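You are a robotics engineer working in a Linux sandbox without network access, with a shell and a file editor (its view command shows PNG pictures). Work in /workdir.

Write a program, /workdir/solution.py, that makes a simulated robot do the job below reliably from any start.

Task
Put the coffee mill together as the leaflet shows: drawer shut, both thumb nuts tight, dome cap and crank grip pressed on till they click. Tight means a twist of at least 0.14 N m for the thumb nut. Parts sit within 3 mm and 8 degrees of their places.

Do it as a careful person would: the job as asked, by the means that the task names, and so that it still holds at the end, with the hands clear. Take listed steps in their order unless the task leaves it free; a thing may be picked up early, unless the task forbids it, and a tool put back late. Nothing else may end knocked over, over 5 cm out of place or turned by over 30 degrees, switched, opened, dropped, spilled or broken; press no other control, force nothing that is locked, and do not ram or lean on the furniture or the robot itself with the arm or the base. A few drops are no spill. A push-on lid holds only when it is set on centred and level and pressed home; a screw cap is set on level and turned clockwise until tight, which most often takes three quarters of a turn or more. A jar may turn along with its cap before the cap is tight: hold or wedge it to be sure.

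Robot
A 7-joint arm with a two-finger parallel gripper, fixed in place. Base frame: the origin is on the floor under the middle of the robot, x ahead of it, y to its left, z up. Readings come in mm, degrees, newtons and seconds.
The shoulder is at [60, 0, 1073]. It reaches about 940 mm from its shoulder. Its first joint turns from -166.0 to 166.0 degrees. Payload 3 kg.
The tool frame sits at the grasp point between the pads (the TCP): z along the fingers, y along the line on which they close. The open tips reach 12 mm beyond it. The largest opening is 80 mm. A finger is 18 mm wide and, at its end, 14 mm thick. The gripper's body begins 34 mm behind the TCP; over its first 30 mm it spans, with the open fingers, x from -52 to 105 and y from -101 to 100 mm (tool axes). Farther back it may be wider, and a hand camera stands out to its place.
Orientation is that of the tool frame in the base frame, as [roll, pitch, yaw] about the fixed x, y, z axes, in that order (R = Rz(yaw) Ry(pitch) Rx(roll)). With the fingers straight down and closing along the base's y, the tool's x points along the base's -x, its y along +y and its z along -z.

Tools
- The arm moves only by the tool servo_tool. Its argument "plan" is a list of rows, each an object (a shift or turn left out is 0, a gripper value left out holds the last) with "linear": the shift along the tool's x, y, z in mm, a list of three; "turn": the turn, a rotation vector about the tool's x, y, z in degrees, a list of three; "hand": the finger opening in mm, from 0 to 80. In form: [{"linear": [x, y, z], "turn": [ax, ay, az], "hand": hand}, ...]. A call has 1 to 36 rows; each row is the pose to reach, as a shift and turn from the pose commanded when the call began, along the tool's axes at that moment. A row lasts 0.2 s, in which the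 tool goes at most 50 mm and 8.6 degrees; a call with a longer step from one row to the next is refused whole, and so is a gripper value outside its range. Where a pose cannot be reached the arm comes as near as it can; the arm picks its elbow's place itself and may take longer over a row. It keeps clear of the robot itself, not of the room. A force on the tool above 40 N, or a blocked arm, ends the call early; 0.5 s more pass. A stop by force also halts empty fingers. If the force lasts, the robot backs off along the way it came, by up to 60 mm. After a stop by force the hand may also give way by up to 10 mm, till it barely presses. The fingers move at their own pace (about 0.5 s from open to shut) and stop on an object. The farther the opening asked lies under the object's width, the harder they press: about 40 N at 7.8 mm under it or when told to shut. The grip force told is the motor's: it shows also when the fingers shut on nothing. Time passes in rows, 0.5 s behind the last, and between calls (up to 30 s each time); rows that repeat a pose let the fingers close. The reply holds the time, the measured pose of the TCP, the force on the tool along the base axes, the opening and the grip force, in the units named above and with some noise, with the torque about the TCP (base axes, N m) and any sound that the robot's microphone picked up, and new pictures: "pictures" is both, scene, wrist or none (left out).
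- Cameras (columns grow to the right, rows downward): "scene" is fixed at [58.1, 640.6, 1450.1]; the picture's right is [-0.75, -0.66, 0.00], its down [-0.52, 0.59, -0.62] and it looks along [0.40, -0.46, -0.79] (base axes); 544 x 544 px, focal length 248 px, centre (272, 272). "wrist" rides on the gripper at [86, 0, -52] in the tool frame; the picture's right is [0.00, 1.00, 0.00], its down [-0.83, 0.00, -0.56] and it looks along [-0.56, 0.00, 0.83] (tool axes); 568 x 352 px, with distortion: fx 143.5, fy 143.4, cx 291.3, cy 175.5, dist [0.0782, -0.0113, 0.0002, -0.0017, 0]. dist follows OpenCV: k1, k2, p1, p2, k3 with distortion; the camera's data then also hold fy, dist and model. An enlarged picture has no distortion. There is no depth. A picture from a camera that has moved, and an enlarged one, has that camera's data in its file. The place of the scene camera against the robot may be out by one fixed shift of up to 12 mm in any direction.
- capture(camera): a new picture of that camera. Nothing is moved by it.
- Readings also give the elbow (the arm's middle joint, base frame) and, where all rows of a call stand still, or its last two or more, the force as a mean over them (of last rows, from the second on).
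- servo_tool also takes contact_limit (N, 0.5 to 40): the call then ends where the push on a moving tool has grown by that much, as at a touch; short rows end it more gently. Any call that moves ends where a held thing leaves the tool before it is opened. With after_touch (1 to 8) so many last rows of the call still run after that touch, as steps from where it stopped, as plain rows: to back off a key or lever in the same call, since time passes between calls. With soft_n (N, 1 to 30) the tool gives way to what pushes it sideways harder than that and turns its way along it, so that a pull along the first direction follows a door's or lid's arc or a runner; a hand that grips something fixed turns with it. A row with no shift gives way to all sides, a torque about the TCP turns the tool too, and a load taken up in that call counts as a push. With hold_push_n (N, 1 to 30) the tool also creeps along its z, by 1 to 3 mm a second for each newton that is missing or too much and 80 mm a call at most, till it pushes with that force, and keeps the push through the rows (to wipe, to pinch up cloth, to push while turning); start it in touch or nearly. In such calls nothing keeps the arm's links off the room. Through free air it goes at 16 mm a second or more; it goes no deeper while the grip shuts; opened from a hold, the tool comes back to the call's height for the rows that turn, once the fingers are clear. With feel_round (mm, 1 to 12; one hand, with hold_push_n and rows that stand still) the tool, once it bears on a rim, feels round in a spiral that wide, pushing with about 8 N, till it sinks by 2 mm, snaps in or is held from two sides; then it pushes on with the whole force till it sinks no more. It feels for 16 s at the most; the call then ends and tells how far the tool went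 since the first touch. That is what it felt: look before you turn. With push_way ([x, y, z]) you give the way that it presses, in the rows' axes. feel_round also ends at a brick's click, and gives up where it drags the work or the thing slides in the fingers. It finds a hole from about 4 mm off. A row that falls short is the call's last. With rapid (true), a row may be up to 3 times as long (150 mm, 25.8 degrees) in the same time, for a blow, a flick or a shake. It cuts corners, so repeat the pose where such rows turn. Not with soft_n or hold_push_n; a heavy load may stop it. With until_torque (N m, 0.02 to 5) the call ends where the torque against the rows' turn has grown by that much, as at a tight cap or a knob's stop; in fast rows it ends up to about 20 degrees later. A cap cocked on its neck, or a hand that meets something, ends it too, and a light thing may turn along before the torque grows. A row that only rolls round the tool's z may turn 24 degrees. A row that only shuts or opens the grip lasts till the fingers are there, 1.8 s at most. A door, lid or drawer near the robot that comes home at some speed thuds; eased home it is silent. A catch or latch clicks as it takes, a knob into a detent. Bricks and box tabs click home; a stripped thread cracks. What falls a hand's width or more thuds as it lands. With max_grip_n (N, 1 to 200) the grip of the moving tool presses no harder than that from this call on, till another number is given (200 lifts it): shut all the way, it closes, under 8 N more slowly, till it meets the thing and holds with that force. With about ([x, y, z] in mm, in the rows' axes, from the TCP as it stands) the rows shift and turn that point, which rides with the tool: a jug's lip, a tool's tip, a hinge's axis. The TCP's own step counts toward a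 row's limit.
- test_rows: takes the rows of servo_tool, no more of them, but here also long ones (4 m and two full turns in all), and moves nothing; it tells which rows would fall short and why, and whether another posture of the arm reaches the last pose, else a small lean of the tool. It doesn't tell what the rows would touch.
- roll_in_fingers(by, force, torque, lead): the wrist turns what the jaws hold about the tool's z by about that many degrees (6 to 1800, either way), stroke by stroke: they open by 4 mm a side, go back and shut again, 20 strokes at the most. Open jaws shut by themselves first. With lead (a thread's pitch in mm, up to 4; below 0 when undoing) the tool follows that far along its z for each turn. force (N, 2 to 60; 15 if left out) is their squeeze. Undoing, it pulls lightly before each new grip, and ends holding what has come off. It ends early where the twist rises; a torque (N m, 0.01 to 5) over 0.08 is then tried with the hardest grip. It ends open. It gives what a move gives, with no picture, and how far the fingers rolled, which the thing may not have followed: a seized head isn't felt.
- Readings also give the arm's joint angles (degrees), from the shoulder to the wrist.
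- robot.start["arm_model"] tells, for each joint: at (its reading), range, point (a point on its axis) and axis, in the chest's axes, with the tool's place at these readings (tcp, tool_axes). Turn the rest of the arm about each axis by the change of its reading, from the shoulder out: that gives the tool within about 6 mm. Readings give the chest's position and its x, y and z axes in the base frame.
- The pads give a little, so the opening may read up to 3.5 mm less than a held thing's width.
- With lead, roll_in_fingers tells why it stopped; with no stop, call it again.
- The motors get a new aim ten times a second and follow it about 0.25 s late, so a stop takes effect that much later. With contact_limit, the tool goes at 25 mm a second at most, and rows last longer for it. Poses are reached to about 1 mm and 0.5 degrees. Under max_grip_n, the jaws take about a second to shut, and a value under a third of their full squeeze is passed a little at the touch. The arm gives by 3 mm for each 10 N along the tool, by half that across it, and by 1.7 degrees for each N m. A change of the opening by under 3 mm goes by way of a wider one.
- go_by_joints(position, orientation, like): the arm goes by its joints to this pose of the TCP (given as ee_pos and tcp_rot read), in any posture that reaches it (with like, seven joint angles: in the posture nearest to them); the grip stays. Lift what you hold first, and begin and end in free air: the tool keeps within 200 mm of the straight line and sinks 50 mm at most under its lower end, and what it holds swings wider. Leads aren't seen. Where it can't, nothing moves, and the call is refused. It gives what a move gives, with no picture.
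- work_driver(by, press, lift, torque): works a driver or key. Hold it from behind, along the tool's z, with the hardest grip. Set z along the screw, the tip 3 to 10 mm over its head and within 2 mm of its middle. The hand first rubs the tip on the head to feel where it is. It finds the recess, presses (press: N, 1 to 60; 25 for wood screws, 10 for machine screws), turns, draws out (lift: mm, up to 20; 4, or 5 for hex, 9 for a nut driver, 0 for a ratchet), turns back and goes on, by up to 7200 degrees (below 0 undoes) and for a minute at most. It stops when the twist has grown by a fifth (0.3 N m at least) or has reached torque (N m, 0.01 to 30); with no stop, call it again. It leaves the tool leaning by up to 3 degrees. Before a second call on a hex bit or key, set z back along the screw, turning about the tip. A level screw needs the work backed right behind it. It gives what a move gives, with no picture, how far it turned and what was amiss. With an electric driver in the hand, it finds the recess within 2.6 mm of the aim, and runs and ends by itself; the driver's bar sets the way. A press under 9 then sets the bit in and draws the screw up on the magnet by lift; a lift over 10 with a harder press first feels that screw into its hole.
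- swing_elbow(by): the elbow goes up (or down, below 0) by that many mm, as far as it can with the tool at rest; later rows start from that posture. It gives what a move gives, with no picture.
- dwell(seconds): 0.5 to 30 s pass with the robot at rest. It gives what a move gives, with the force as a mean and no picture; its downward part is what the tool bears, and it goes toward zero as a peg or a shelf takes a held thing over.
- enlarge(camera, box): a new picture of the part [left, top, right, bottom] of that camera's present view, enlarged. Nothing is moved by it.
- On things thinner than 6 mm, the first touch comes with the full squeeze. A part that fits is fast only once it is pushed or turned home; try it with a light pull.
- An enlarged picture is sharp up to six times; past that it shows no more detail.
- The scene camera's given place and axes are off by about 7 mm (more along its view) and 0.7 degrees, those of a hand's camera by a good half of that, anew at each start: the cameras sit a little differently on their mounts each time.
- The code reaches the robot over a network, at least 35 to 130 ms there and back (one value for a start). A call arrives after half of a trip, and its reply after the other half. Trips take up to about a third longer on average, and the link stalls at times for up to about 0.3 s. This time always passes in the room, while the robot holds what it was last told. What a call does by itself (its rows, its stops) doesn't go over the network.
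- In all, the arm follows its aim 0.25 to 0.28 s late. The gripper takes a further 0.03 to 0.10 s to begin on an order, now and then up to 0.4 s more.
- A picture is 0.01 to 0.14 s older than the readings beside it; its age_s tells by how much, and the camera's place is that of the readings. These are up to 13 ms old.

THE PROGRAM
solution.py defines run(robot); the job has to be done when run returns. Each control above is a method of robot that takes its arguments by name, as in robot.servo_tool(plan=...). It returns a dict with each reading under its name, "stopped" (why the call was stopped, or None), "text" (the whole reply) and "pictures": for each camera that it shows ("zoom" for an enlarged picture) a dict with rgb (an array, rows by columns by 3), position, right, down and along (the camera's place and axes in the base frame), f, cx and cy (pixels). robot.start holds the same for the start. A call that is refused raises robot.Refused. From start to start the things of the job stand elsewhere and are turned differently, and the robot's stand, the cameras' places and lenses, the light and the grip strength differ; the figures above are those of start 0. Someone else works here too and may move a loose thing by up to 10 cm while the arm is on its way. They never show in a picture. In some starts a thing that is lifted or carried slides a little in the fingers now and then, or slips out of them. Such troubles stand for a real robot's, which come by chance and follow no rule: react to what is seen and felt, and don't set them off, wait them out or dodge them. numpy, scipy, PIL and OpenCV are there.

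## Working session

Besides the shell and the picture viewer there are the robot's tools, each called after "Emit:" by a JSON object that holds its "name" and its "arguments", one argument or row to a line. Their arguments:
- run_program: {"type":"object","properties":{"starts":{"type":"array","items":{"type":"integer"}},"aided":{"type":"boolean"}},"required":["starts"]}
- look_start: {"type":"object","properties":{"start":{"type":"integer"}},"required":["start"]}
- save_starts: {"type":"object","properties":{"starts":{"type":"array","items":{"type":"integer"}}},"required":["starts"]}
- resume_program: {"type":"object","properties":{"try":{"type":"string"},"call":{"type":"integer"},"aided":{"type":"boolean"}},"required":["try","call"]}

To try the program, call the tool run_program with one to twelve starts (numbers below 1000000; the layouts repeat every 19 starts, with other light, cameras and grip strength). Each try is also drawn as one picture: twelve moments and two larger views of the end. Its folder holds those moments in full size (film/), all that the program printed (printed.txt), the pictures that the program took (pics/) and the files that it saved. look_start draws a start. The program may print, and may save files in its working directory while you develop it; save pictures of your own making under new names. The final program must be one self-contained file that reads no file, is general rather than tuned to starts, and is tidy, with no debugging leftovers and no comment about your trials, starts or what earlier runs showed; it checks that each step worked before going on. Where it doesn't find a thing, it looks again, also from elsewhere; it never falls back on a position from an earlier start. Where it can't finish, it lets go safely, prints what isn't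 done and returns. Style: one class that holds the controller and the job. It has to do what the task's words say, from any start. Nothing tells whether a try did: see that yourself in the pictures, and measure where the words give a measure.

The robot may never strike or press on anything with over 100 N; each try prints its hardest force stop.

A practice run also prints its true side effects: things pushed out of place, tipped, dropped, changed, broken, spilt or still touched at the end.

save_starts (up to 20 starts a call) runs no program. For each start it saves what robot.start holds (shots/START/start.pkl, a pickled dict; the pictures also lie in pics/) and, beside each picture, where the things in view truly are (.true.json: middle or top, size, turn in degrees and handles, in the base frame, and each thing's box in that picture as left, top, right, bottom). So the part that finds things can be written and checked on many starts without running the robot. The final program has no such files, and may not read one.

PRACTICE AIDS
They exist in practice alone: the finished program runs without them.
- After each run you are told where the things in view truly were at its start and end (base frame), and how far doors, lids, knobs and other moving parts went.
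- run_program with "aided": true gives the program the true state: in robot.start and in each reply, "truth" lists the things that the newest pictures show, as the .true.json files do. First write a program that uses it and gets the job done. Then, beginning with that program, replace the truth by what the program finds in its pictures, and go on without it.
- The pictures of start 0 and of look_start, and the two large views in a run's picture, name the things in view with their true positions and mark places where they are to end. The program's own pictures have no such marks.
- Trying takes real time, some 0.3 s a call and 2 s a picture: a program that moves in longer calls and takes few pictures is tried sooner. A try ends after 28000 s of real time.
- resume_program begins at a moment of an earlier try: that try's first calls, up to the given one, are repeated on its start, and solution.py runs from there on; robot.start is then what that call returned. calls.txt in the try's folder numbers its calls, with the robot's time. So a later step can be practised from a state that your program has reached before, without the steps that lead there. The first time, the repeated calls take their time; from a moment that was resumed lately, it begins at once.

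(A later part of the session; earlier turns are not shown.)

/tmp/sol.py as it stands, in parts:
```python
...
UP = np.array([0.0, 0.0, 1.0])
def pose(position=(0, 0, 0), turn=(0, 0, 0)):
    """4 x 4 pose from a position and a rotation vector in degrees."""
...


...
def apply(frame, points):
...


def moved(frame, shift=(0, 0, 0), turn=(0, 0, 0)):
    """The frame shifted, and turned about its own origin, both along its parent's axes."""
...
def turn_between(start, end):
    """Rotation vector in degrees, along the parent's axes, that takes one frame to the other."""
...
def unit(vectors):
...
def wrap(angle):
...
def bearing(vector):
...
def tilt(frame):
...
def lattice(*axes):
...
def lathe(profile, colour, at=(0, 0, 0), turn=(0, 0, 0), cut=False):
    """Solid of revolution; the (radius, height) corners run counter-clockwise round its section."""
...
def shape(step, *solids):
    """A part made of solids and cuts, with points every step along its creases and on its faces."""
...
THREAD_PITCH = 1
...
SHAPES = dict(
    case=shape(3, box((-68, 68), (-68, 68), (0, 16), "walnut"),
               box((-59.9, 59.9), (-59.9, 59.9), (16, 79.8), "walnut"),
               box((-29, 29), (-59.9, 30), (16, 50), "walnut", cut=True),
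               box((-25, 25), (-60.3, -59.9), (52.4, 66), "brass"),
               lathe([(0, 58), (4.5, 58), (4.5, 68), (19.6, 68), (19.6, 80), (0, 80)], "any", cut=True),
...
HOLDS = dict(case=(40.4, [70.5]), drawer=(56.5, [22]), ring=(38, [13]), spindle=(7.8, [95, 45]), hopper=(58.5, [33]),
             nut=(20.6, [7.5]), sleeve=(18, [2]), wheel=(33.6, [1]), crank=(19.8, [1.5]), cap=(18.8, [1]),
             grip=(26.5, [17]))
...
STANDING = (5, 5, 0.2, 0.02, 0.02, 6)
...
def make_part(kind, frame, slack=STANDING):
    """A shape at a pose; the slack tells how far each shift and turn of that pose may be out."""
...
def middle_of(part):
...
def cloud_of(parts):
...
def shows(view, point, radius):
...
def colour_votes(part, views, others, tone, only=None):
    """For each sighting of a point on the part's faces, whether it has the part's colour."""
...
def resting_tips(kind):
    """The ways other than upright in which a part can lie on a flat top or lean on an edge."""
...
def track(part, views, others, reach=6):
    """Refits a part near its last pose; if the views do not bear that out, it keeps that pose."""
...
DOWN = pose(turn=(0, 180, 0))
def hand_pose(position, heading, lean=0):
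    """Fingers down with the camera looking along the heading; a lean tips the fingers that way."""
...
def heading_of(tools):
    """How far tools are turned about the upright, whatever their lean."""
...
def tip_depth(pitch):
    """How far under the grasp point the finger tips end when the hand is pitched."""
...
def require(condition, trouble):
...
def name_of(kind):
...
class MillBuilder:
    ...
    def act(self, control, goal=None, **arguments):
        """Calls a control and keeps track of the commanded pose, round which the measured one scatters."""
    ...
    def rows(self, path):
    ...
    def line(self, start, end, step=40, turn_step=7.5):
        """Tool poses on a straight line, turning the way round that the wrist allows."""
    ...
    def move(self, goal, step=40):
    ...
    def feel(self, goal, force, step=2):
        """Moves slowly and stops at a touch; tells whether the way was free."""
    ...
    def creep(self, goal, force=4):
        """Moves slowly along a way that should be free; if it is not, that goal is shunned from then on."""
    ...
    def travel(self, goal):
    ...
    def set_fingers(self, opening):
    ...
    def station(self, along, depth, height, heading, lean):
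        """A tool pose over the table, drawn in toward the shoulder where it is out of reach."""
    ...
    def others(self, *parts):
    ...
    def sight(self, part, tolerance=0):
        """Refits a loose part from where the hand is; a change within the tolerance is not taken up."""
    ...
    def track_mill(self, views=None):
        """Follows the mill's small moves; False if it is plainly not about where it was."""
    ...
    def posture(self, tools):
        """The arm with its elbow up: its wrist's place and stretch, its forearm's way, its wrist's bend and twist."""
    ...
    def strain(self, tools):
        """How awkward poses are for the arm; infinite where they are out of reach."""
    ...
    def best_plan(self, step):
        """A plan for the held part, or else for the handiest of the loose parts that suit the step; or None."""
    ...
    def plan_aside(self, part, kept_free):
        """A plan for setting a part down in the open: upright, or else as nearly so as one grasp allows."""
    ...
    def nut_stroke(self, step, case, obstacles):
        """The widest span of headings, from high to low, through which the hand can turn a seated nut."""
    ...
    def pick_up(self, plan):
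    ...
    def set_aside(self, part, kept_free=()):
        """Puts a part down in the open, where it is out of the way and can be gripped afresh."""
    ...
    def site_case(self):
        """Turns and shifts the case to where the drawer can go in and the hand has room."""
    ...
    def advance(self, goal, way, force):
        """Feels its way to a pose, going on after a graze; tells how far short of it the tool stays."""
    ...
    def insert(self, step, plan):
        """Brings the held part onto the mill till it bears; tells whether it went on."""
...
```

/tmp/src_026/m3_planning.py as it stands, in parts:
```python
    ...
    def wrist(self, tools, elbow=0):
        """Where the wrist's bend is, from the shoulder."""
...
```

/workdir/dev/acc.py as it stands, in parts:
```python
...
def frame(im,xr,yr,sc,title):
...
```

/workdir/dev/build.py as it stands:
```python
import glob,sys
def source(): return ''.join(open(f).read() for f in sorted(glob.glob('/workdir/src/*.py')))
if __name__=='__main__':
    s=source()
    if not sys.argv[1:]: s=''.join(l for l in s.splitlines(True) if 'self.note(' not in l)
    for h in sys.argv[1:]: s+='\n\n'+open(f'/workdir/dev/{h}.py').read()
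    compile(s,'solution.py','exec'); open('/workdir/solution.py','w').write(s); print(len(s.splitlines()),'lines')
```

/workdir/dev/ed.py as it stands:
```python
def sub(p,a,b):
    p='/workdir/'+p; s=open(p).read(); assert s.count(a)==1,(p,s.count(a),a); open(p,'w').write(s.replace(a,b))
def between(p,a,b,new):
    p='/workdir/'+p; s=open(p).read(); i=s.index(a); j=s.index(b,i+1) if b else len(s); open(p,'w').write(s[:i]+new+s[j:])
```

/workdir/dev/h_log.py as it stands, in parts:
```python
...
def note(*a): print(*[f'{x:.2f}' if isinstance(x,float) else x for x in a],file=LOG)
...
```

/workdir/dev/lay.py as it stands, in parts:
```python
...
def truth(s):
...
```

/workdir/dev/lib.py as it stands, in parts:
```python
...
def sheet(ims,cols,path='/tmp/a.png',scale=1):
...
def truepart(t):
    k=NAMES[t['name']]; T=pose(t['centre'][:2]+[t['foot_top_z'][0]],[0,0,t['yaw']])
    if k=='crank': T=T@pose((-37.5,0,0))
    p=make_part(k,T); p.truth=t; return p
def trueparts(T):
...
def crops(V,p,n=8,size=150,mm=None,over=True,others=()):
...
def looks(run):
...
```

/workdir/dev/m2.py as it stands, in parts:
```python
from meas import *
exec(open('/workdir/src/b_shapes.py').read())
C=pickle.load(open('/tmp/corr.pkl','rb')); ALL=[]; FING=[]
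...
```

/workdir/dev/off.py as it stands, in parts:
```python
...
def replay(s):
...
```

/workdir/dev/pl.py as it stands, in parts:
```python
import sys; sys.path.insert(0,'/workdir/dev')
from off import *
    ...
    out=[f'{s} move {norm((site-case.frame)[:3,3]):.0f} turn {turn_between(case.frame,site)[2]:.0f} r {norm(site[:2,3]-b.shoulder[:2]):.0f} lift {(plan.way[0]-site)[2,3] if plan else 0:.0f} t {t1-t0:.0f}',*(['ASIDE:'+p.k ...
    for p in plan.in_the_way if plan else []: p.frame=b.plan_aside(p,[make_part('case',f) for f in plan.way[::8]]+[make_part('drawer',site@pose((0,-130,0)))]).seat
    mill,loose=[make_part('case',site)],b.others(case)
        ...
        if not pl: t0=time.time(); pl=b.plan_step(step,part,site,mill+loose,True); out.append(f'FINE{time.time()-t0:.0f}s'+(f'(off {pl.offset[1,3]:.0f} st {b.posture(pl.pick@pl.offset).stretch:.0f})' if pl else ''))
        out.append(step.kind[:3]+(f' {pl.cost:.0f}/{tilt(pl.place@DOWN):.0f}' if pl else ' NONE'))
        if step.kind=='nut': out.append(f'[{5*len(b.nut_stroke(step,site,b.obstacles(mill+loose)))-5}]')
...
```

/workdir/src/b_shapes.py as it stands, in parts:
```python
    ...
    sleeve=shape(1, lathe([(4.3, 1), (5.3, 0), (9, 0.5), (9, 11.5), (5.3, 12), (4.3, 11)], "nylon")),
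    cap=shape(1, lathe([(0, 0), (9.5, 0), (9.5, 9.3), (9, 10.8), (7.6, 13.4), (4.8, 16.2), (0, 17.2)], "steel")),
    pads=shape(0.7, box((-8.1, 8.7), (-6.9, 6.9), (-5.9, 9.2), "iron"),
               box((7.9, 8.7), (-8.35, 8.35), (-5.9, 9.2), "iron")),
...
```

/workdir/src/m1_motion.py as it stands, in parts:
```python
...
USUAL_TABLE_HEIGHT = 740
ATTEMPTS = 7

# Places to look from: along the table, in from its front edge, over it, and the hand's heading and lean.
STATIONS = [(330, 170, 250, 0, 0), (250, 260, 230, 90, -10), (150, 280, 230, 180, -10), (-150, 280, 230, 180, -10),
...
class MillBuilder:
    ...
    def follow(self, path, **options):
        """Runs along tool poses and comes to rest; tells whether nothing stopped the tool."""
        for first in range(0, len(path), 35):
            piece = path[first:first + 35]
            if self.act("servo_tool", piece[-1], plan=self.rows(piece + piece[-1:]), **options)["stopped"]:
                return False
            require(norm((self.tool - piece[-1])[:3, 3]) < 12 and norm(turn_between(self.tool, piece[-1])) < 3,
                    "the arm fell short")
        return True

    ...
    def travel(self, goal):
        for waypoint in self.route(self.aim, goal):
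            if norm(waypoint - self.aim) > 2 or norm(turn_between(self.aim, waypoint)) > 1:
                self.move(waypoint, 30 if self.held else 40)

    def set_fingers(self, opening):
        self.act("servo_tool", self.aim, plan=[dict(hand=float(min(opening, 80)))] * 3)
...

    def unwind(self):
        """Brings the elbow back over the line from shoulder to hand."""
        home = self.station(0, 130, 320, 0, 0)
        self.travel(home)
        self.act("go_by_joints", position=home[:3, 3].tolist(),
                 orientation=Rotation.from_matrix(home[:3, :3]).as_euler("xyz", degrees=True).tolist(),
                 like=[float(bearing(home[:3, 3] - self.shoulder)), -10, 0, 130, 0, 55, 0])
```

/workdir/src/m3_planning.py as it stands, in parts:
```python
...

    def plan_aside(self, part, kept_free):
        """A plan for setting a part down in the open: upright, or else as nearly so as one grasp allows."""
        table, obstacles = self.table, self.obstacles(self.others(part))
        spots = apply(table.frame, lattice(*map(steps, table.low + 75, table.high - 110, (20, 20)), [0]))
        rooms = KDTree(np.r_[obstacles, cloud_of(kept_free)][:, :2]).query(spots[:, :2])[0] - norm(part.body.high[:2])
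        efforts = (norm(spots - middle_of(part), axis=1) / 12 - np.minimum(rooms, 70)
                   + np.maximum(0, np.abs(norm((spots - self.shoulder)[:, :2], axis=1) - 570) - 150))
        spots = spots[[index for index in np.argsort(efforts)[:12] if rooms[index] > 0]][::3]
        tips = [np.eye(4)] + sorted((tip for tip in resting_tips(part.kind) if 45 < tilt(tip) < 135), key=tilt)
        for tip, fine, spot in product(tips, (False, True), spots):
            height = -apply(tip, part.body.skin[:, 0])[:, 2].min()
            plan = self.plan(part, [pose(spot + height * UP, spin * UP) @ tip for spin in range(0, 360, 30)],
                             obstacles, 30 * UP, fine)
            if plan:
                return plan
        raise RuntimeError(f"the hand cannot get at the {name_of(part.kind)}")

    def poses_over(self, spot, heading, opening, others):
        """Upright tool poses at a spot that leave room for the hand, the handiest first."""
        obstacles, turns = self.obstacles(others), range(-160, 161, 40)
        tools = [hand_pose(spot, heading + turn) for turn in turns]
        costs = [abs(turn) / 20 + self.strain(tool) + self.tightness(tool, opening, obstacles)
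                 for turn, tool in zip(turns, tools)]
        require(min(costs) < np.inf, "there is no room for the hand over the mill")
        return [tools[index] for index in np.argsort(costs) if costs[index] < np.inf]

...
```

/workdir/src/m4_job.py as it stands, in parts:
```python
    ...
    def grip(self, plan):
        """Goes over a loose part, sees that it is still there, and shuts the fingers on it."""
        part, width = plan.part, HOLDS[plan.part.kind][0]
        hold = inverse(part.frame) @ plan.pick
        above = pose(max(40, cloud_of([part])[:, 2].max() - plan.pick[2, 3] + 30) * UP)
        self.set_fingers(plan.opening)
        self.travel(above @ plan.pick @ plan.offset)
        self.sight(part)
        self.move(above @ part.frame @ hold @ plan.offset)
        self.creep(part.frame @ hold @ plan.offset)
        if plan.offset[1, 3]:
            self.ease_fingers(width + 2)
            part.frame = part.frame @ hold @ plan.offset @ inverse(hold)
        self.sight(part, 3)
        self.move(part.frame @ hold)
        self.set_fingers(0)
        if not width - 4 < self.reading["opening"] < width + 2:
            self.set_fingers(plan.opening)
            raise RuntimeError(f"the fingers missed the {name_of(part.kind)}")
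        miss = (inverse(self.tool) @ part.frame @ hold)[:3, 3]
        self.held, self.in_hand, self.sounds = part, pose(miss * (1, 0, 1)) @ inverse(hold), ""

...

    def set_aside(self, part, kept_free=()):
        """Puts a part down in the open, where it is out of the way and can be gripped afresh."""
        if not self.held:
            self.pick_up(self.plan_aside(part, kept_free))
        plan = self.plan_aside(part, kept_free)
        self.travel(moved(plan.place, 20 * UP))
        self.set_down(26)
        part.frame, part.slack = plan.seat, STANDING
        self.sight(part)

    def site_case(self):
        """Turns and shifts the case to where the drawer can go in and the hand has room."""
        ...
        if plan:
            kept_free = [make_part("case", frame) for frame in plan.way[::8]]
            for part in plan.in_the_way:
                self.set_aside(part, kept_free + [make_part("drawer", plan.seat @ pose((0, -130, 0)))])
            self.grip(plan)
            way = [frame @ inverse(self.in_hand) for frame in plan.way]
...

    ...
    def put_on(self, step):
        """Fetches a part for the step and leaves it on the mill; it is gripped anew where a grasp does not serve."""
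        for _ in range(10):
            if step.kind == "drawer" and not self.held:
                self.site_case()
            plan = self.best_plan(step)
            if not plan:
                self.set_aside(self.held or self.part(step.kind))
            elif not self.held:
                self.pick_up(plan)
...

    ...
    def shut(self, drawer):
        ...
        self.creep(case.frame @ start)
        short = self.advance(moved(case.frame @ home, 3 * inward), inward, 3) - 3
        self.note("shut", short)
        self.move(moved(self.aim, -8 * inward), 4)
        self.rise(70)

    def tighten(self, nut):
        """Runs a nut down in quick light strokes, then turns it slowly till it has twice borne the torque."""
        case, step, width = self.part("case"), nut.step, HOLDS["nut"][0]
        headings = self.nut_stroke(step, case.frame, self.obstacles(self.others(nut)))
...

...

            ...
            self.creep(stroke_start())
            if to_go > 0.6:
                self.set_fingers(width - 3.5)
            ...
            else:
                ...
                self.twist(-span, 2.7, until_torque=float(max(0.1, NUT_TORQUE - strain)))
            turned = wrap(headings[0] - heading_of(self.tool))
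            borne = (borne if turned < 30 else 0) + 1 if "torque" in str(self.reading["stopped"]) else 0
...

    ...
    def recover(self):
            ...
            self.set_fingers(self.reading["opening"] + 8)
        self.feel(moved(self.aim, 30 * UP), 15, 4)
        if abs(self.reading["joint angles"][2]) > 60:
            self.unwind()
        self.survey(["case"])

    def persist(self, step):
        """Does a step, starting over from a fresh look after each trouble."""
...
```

```bash
cd /workdir && export OMP_NUM_THREADS=1 OPENBLAS_NUM_THREADS=1 && cat > /tmp/e1.py <<'E'
import sys; sys.path.insert(0,'/workdir/dev')
from ed import *
m1,m2,m3,m4=[f'src/{n}.py' for n in ('m1_motion','m2_seeing','m3_planning','m4_job')]
sub(m1,'''            piece = path[first:first + 35]
''','''            start, piece = self.aim, path[first:first + 35]
''')
sub(m1,'''            require(norm((self.tool - piece[-1])[:3, 3]) < 12 and norm(turn_between(self.tool, piece[-1])) < 3,
                    "the arm fell short")
''','''            if norm((self.tool - piece[-1])[:3, 3]) > 12 or norm(turn_between(self.tool, piece[-1])) > 3:
                self.shunned.append(path[-1])
                self.act("servo_tool", plan=self.rows(self.line(self.aim, start, 25)[:36]))
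                raise RuntimeError("the arm fell short")
''')
sub(m1,'''                self.move(waypoint, 30 if self.held else 40)
''','''                self.move(waypoint, 30 if self.held else 40)
                self.lift_elbow()
''')
between(m1,'    def unwind(self):',None,'''    def lift_elbow(self):
        """Brings a drooping elbow back over the line from shoulder to wrist."""
        aside = unit(np.cross(UP, self.posture(self.tool).wrist - self.shoulder))
        if abs((self.reading["elbow"] - self.shoulder) @ aside) > 60:
            self.act("swing_elbow", self.aim, by=300)

    def unwind(self):
        """Gives the arm its plain posture again once the upper arm has rolled far."""
        if abs(self.reading["joint angles"][2]) > 45:
            home = self.station(0, 130, 320, 0, 0)
            self.travel(home)
            self.act("go_by_joints", position=home[:3, 3].tolist(),
                     orientation=Rotation.from_matrix(home[:3, :3]).as_euler("xyz", degrees=True).tolist(),
                     like=[float(bearing(home[:3, 3] - self.shoulder)), -10, 0, 130, 0, 55, 0])

''')
between(m3,'    def plan_aside(self, part, kept_free):','    def poses_over','''    def plan_aside(self, part, sites):
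        """A plan for setting a part down away from these poses of the case, as nearly upright as one grasp allows."""
        table, obstacles = self.table, self.obstacles(self.others(part))
        kept_free = [make_part("case", site) for site in sites] + [make_part("drawer", sites[-1] @ pose((0, -130, 0)))]
        spots = apply(table.frame, lattice(*map(steps, table.low + 75, table.high - 110, (20, 20)), [0]))
        rooms = KDTree(np.r_[obstacles, cloud_of(kept_free)][:, :2]).query(spots[:, :2])[0] - norm(part.body.high[:2])
        efforts = (norm(spots - middle_of(part), axis=1) / 12 - np.minimum(rooms, 70)
                   + np.maximum(0, np.abs(norm((spots - self.shoulder)[:, :2], axis=1) - 570) - 150))
        spots = spots[[index for index in np.argsort(efforts)[:12] if rooms[index] > 0]][::3]
        tips = [np.eye(4)] + sorted((tip for tip in resting_tips(part.kind) if 45 < tilt(tip) < 135), key=tilt)
        spins = np.arange(-135, 46 if part.kind == "drawer" else 225, 30)
        for tip, fine, spot in product(tips, (False, True), spots):
            height = -apply(tip, part.body.skin[:, 0])[:, 2].min()
            seats = [pose(spot + height * UP, spin * UP) @ tip for spin in spins + bearing(spot - self.shoulder)]
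            plan = self.plan(part, seats, obstacles, 30 * UP, fine)
            if plan:
                return plan
        raise RuntimeError(f"the hand cannot get at the {name_of(part.kind)}")

''')
between(m4,'    def set_aside(self','        self.travel(moved(plan.place, 20','''    def set_aside(self, part, sites=None):
        """Puts a part down in the open, where it is out of the case's way and can be gripped afresh."""
        sites = sites or [self.part("case").frame]
        if not self.held:
            self.pick_up(self.plan_aside(part, sites))
        plan = self.plan_aside(part, sites)
''')
sub(m4,'''            kept_free = [make_part("case", frame) for frame in plan.way[::8]]
            for part in plan.in_the_way:
                self.set_aside(part, kept_free + [make_part("drawer", plan.seat @ pose((0, -130, 0)))])
''','''            for part in plan.in_the_way:
                self.set_aside(part, plan.way[::8])
''')
sub(m4,'''        self.set_fingers(plan.opening)
        self.travel(above @ plan.pick @ plan.offset)
''','''        self.unwind()
        self.set_fingers(plan.opening)
        self.travel(above @ plan.pick @ plan.offset)
''')
sub(m4,'''        for _ in range(10):
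            if step.kind == "drawer" and not self.held:
                self.site_case()
            plan = self.best_plan(step)
            if not plan:
                self.set_aside(self.held or self.part(step.kind))
''','''        for turn in range(10):
            if step.kind == "drawer" and not self.held:
                self.site_case()
            plan = self.best_plan(step)
            if not plan or turn == 0 and self.strain(plan.place) > AWKWARD:
                self.set_aside(plan.part if plan else self.held or self.part(step.kind))
''')
sub(m1,'ATTEMPTS = 7\n','ATTEMPTS = 7\nAWKWARD = 10\n')
sub(m4,'''        short = self.advance(moved(case.frame @ home, 3 * inward), inward, 3) - 3
        self.note("shut", short)
''','''        self.advance(moved(case.frame @ home, 3 * inward), inward, 3)
        self.note("shut", (case.frame @ home - self.tool)[:3, 3] @ inward)
''')
between(m4,'        case, step, width = self.part("case"), nut.step','            if to_go > 0.6:','''        case, step, borne = self.part("case"), nut.step, 0
        width, height = HOLDS["nut"][0], HOLDS["nut"][1][0] + tip_depth(0)

        def next_stroke():
            headings = self.nut_stroke(step, case.frame, self.obstacles(self.others(nut)))
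            require(len(headings) > 3, "there is no room to turn the thumb nut")
            return hand_pose(nut.frame[:3, 3] + height * UP, headings[0]), headings[0] - headings[-1]

        nut.frame, nut.slack = case.frame @ step.seat, STANDING
        self.set_fingers(width + 9)
        self.travel(moved(next_stroke()[0], 36 * UP))
        while borne < 2:
            to_go = step.proud - nut.turned / 360 * THREAD_PITCH
            require(to_go > -4, "the thumb nut does not get tight")
            nut.frame[2, 3] = (case.frame @ step.seat)[2, 3] + max(0, to_go)
            self.track_mill()
            self.sight(nut)
            start, span = next_stroke()
            self.creep(start)
''')
sub(m4,'turned = wrap(headings[0] - heading_of(self.tool))','turned = wrap(heading_of(start) - heading_of(self.tool))')
sub(m4,'''        self.feel(moved(self.aim, 30 * UP), 15, 4)
        if abs(self.reading["joint angles"][2]) > 60:
            self.unwind()
''','''        with suppress(RuntimeError):
            self.feel(moved(self.aim, 30 * UP), 15, 4)
        self.unwind()
''')
sub('dev/pl.py',"b.plan_aside(p,[make_part('case',f) for f in plan.way[::8]]+[make_part('drawer',site@pose((0,-130,0)))]).seat","b.plan_aside(p,plan.way[::8]).seat")
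sub('dev/pl.py',"{pl.cost:.0f}/{tilt(pl.place@DOWN):.0f}","{pl.cost:.0f}/{b.strain(pl.place):.0f}")
E
python3 /tmp/e1.py && timeout 560 python3 dev/pl.py 11 12 0 1 2 3 4 5 6 7 8; cat /tmp/off.txt
```

```text
11 move 0 turn 0 r 508 lift 0 t 15 | dra 33/14 rin 3/0 spi 2/0 hop 13/4 nut 2/0 [90] nut 3/0 [65] sle 5/0 whe 1/0 cra 5/1 cap 2/0 gri 3/0
12 move 72 turn -170 r 526 lift 6 t 13 ASIDE:drawer | dra 8/4 rin 3/1 spi 2/0 hop 12/4 nut 2/0 [90] nut 4/0 [90] sle 5/0 whe 1/0 cra 3/0 cap 3/1 gri 3/0
0 move 63 turn 80 r 588 lift 6 t 20 | dra 6/0 rin 5/2 spi 2/0 hop 12/3 nut 2/0 [90] nut 3/1 [90] sle 5/1 whe 6/2 cra 8/2 cap 2/0 gri 3/1
1 move 134 turn -20 r 589 lift 6 t 16 ASIDE:hopper | dra 10/0 rin 1/0 spi 2/0 hop 12/4 nut 3/0 [90] nut 2/0 [90] sle 6/1 whe 1/0 cra 5/0 cap 4/1 gri 3/0
2 move 89 turn -60 r 628 lift 6 t 11 | dra 7/1 rin 2/0 spi 2/0 hop 14/4 nut 2/0 [90] nut 2/1 [65] sle 5/1 whe 2/0 cra 4/0 cap 4/1 gri 4/1
3 move 72 turn -140 r 710 lift 21 t 13 ASIDE:nut | dra 4/0 rin 6/1 spi 3/1 hop 21/5 nut 3/0 [80] nut 2/0 [90] sle 14/3 whe 2/0 cra 2/0 cap 2/0 gri 2/0
4 move 63 turn -30 r 649 lift 6 t 15 ASIDE:nut | dra 5/0 rin 1/0 spi 2/0 hop 15/4 nut 2/0 [90] nut 2/0 [85] sle 5/0 whe 1/0 cra 4/1 cap 2/0 gri 2/0
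5 move 20 turn -150 r 635 lift 6 t 15 | dra 9/1 rin 4/0 spi 2/0 hop 12/3 nut 2/0 [90] nut 2/0 [50] sle 14/4 whe 2/0 cra 4/1 cap 2/0 gri 2/0
6 move 40 turn 130 r 665 lift 27 t 17 | dra 4/0 rin 1/0 spi 5/1 hop 13/3 nut 17/2 [90] nut 2/0 [80] sle 5/1 FINE2s(off 0 st 710) whe 12/2 cra 5/2 cap 2/0 gri 6/2
7 move 82 turn -70 r 565 lift 6 t 18 | dra 3/0 rin 1/0 spi 2/0 hop 12/4 nut 2/0 [90] nut 3/0 [90] sle 6/1 whe 3/1 cra 7/0 FINE6s(off 0 st 610) cap 7/1 gri 2/0
8 move 20 turn 20 r 467 lift 6 t 56 | dra 7/0 rin 2/0 spi 2/0 hop 12/4 nut 7/3 [90] nut 2/0 [80] sle 5/1 whe 1/0 FINE20s(off 27 st 533) cra 18/0 FINE11s(off -27 st 604) cap 14/1 gri 2/0
0 740.5 cas .44 hop .69 blo .66 dra .58 cra .52 spi .50 gri .55 whe .59 rin .50 nut .68 nut .66 sle .65 cap .31  3 42
1 740.7 cas .46 hop .65 blo .67 dra .57 cra .55 spi .48 gri .63 whe .60 rin .54 nut .65 nut .64 sle .61 cap .34 WRONG6  3 42
2 740.7 cas .44 hop .63 blo .76 dra .53 cra .51 spi .48 gri .63 whe .56 rin .56 nut .60 nut .58 sle .60 cap .35  4 47
3 740.8 cas .43 hop .68 blo .70 dra .60 cra .53 spi .49 gri .60 whe .61 rin .62 nut .66 nut .66 sle .61 cap .38  3 41
4 740.5 cas .48 hop .71 blo .76 dra .59 cra .52 spi .50 gri .63 whe .63 rin .62 nut .72 nut .66 sle .54 cap .41  3 28
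5 740.6 cas .38 hop .63 blo .67 dra .56 cra .42 spi .44 gri .59 whe .60 rin .55 nut .61 nut .56 sle .58 MISSING cap 2 33
6 740.6 cas .41 hop .59 blo .68 dra .51 cra .53 spi .41 gri .51 whe .55 rin .56 nut .62 nut .58 sle .58 cap .36  2 29
7 741.4 cas .52 hop .74 blo .74 dra .59 cra .53 spi .49 gri .63 whe .67 rin .58 nut .65 nut .63 sle .66 cap .48  3 39
8 740.3 cas .52 hop .72 blo .71 dra .57 cra .58 spi .53 gri .64 whe .63 rin .55 nut .70 nut .65 sle .65 cap .46  2 35
```

```bash
cd /workdir && export OMP_NUM_THREADS=1 OPENBLAS_NUM_THREADS=1 && cat > /tmp/c.py <<'E'
import sys; sys.path.insert(0,'/workdir/dev')
from off import *
ims=[]
for s in (1,5,0,12):
    b,W,T=replay(s); P=trueparts(T); p=[p for p in P if p.kind=='cap'][0]; O=[q for q in P if q is not p]
    p.frame[2,3]+=b.table.frame[2,3]-740
    track(p,W,O); v=colour_votes(p,W,O,b.tone); print(s,p.score,v.mean(),len(v),p.frame[:3,3],p.truth['centre'],p.truth['foot_top_z'])
    ims+=crops(W,p,8,150,others=O)+crops(W,p,8,150,over=False)
sheet(ims,8)
E
python3 /tmp/c.py; cat /tmp/off.txt | tail -n +10
```

```text
1 0.3243910739242829 0.9030303030303031 495 [424.27 279.23 740.61] [424.0, 279.0, 748.0] [740.0, 757.0]
5 0.2463119593654299 0.9595141700404858 247 [222.   522.   740.58] [222.0, 522.0, 748.0] [740.0, 757.0]
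0 0.3016703140790387 0.95 240 [276.87 572.33 740.33] [277.0, 573.0, 748.0] [740.0, 757.0]
12 0.32297785063307566 0.9352112676056338 355 [306.71 419.39 739.8 ] [307.0, 419.0, 748.0] [740.0, 757.0]
```

View /tmp/a.png

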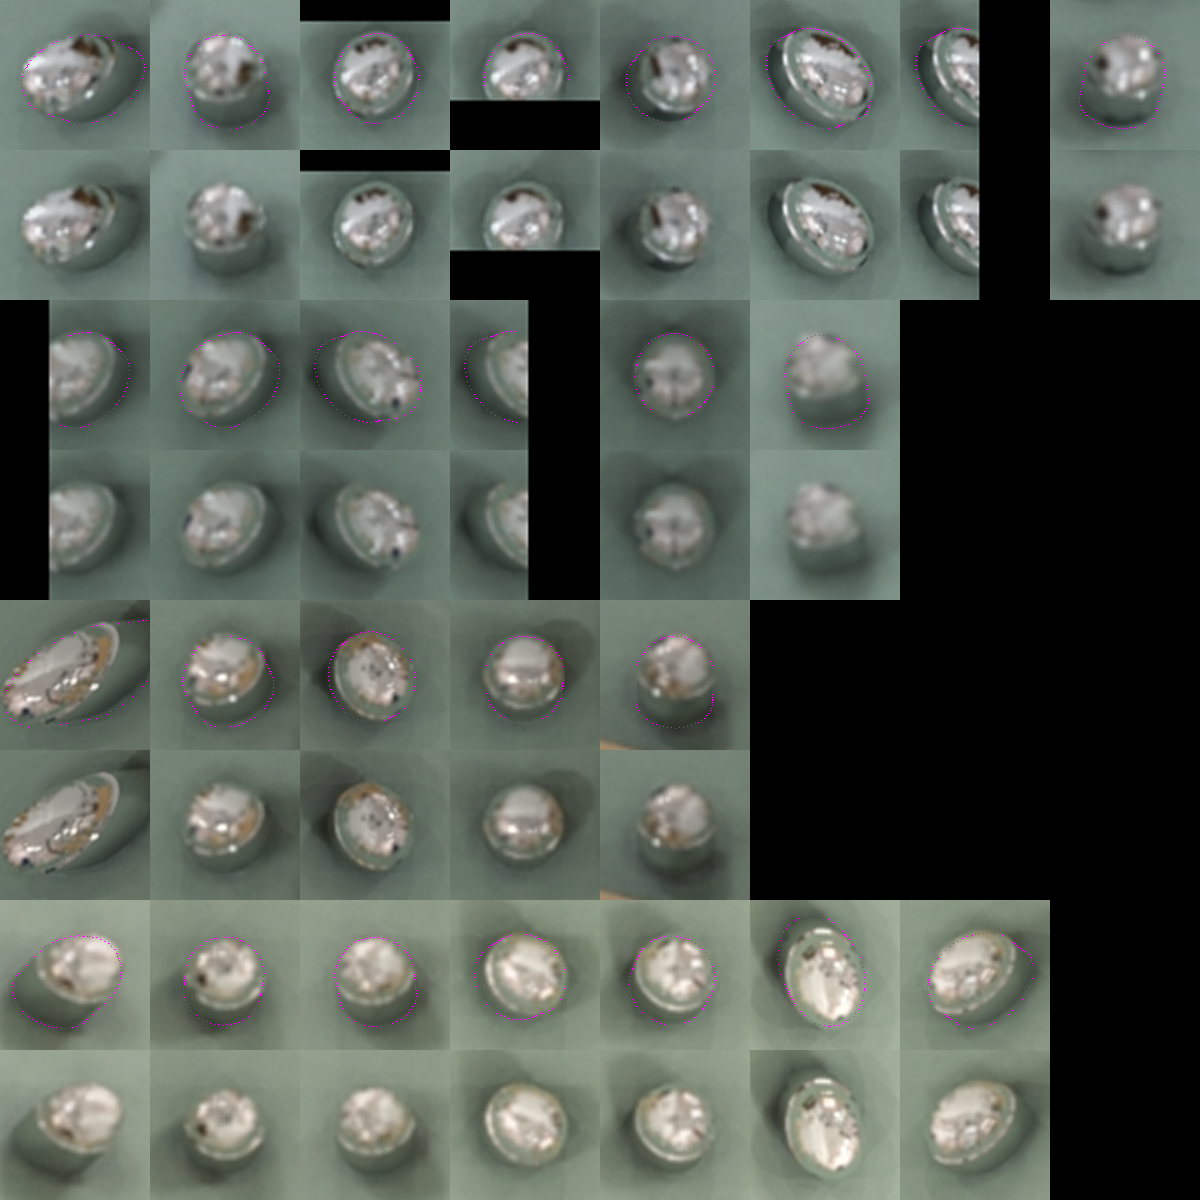

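```bash
cd /workdir && export OMP_NUM_THREADS=1 OPENBLAS_NUM_THREADS=1 && cat dev/bias.py; cat > /tmp/c.py <<'E'
import sys; sys.path.insert(0,'/workdir/dev')
from off import *
D=[]
for s in (1,5,0,12,15):
    b,W,T=replay(s); P=trueparts(T); p=[p for p in P if p.kind=='cap'][0]; O=[q for q in P if q is not p]
    p.frame[2,3]+=b.table.frame[2,3]-740; D.append((p.frame,[v for v in W if shows(v,middle_of(p),10)],O)); del W
L=[l for r in ('027_start4','027_start5','027_start13','027_start15','027_start10') for l in looks(r).values() if l.kind=='cap']
for h in (8.2,8.6,9,9.3,9.7):
    SHAPES['cap']=shape(1, lathe([(0, 0), (9.5, 0), (9.5, h), (9.1,h+.4), (8.8, 11.1), (7.6, 13.4), (4.8, 16.2), (0, 17.2)], "steel")); o=[]
    for f,W,O in D: p=make_part('cap',f); track(p,W,O); o.append(p.score)
    t=[]
    for l in L:
        if l.tag=='track': p=make_part('cap',l.before,l.slack); track(p,[l.view],l.others); t.append(p.score)
    print(h,np.array(o),np.quantile(t,(0,.2,.5)))
E
python3 /tmp/c.py; cat /tmp/off.txt | tail -n +10
```

```text
import sys,re,collections,os; sys.path.insert(0,'/workdir/dev')
from lib import *
def holdviews(pat='02[67]'):
    H=collections.defaultdict(list)
    for d in sorted(glob.glob(f'/workdir/runs/{pat}_start*')):
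        if os.path.exists(d+'/looks.pkl'):
            last=-99
            for n,l in looks(d[14:]).items():
                if l.tag=='hold':
                    l.first=n-last>15; last=n; l.run=d[14:]; H[l.kind].append(l)
    return H
def free_fit(l):
    p=make_part(l.kind,l.after,(3,.5,3,1,8,1)); fit([(p,[l.view])],(.8,.5,.3,.2,.2,.2)); p.score=edge_score(p,[l.view],[]); return p
def true_mid(l):
    m=apply(l.tool,middle_of(make_part(l.kind,l.after))); t=[x['centre'] for x in l.truth if NAMES.get(x['name'])==l.kind]
    return apply(inverse(l.tool),min(t,key=lambda c:norm(m-c))) if t else None
if __name__=='__main__':
  H=holdviews()
  for k,L in H.items():
    E=[];F=[]
    for l in L[:50]:
        p=free_fit(l); way=unit(middle_of(p)-l.view.frame[:3,3]); up=np.cross(way,[0,1,0]); t=true_mid(l)
        if t is not None and norm(t-middle_of(p))<6: E.append(np.array([way,up,[0,1,0]])@(middle_of(p)-t))
        if l.first: F.append(np.array([way,up,[0,1,0]])@(middle_of(p)-middle_of(make_part(k,l.before))))
    print(k,len(E),'vs truth',np.median(E,0),np.std(E,0),'vs grasp',len(F),np.median(F,0),np.std(F,0))
  ims=[draw(l.view,[free_fit(l)])[::-1,::-1][:,110:460] for k in ('nut','cap','grip') for l in H[k][::len(H[k])//4][:4]]; sheet(ims,4,scale=.9)
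8.2 [0.38 0.4  0.4  0.45 0.39] [0.01 0.62 0.67]
8.6 [0.37 0.4  0.41 0.45 0.4 ] [0.01 0.65 0.69]
9 [0.37 0.38 0.39 0.42 0.38] [0.01 0.68 0.71]
9.3 [0.37 0.36 0.39 0.42 0.39] [0.01 0.67 0.71]
9.7 [0.35 0.35 0.39 0.41 0.38] [0.01 0.64 0.67]
9 740.1 cas .51 hop .68 blo .71 dra .52 cra .54 spi .50 gri .63 whe .64 rin .61 nut .69 nut .66 sle .60 cap .43  3 41
```

```bash
cd /workdir && export OMP_NUM_THREADS=1 OPENBLAS_NUM_THREADS=1 && python3 - <<'E'
import sys; sys.path.insert(0,'/workdir/dev')
from ed import *
sub('src/b_shapes.py','''    cap=shape(1, lathe([(0, 0), (9.5, 0), (9.5, 9.3), (9, 10.8), (7.6, 13.4), (4.8, 16.2), (0, 17.2)], "steel")),
''','''    cap=shape(1, lathe([(0, 0), (9.5, 0), (9.5, 9), (9.1, 9.4), (8.8, 11.1), (7.6, 13.4), (4.8, 16.2), (0, 17.2)],
                       "steel")),
''')
E
pgrep -af off.py; tail -n +10 /tmp/off.txt; grep -h "track.*cap.*False" runs/027*/log.txt; grep TROUBLE runs/027*/log.txt | grep -v start11 | cut -c1-170; python3 dev/bias.py | grep -E "cap|nut|grip"
```

```text
9 740.1 cas .51 hop .68 blo .71 dra .52 cra .54 spi .50 gri .63 whe .64 rin .61 nut .69 nut .66 sle .60 cap .43  3 41
10 740.3 cas .52 hop .75 blo .78 dra .63 cra .61 spi .53 gri .59 whe .66 rin .63 nut .70 nut .69 sle .67 cap .44  13 50
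   track 847 cap 1 False 0.01 [0. 0. 0.] [0. 0. 0.]
   track 917 cap 50 False 0.00 [0. 0. 0.] [0. 0. 0.]
runs/027_start10/log.txt:TROUBLE 222 nut RuntimeError('the thumb nut is not where it was') require < sight < grip < pick_up < put_on
runs/027_start10/log.txt:TROUBLE 305 nut RuntimeError('the thumb nut left the fingers') lose_hold < act < follow < move < pick_up < put_on
runs/027_start13/log.txt:TROUBLE 140 ring RuntimeError('the burr ring is not where it was') require < sight < grip < pick_up < put_on
runs/027_start14/log.txt:TROUBLE 675 sleeve RuntimeError('the arm fell short') require < follow < move < travel < grip < pick_up < put_on
runs/027_start15/log.txt:TROUBLE 125 ring RuntimeError('the burr ring is not where it was') require < sight < grip < pick_up < put_on
runs/027_start5/log.txt:TROUBLE 847 cap RuntimeError('the dome cap is not where it was') require < sight < grip < pick_up < put_on
runs/027_start9/log.txt:TROUBLE 421 nut RuntimeError('the thumb nut left the fingers') lose_hold < act < follow < move < travel < insert < put_on
runs/027_start9/log.txt:TROUBLE 555 nut RuntimeError('the hand cannot get at the thumb nut') plan_aside < set_aside < put_on
nut 50 vs truth [0.42 0.73 0.1 ] [0.57 0.42 0.54] vs grasp 14 [0.7  0.15 0.  ] [0.89 0.25 0.18]
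cap 38 vs truth [-0.03  0.81  0.09] [0.97 0.63 0.51] vs grasp 9 [-0.46  0.51  0.01] [1.08 0.35 0.14]
grip 30 vs truth [-0.21  0.51  0.23] [0.47 0.54 0.31] vs grasp 9 [0.19 0.6  0.04] [0.5  0.28 0.13]
```

```bash
cd /workdir && pkill -f off.py; python3 dev/build.py h_log h_a
```

```text
1847 lines
```

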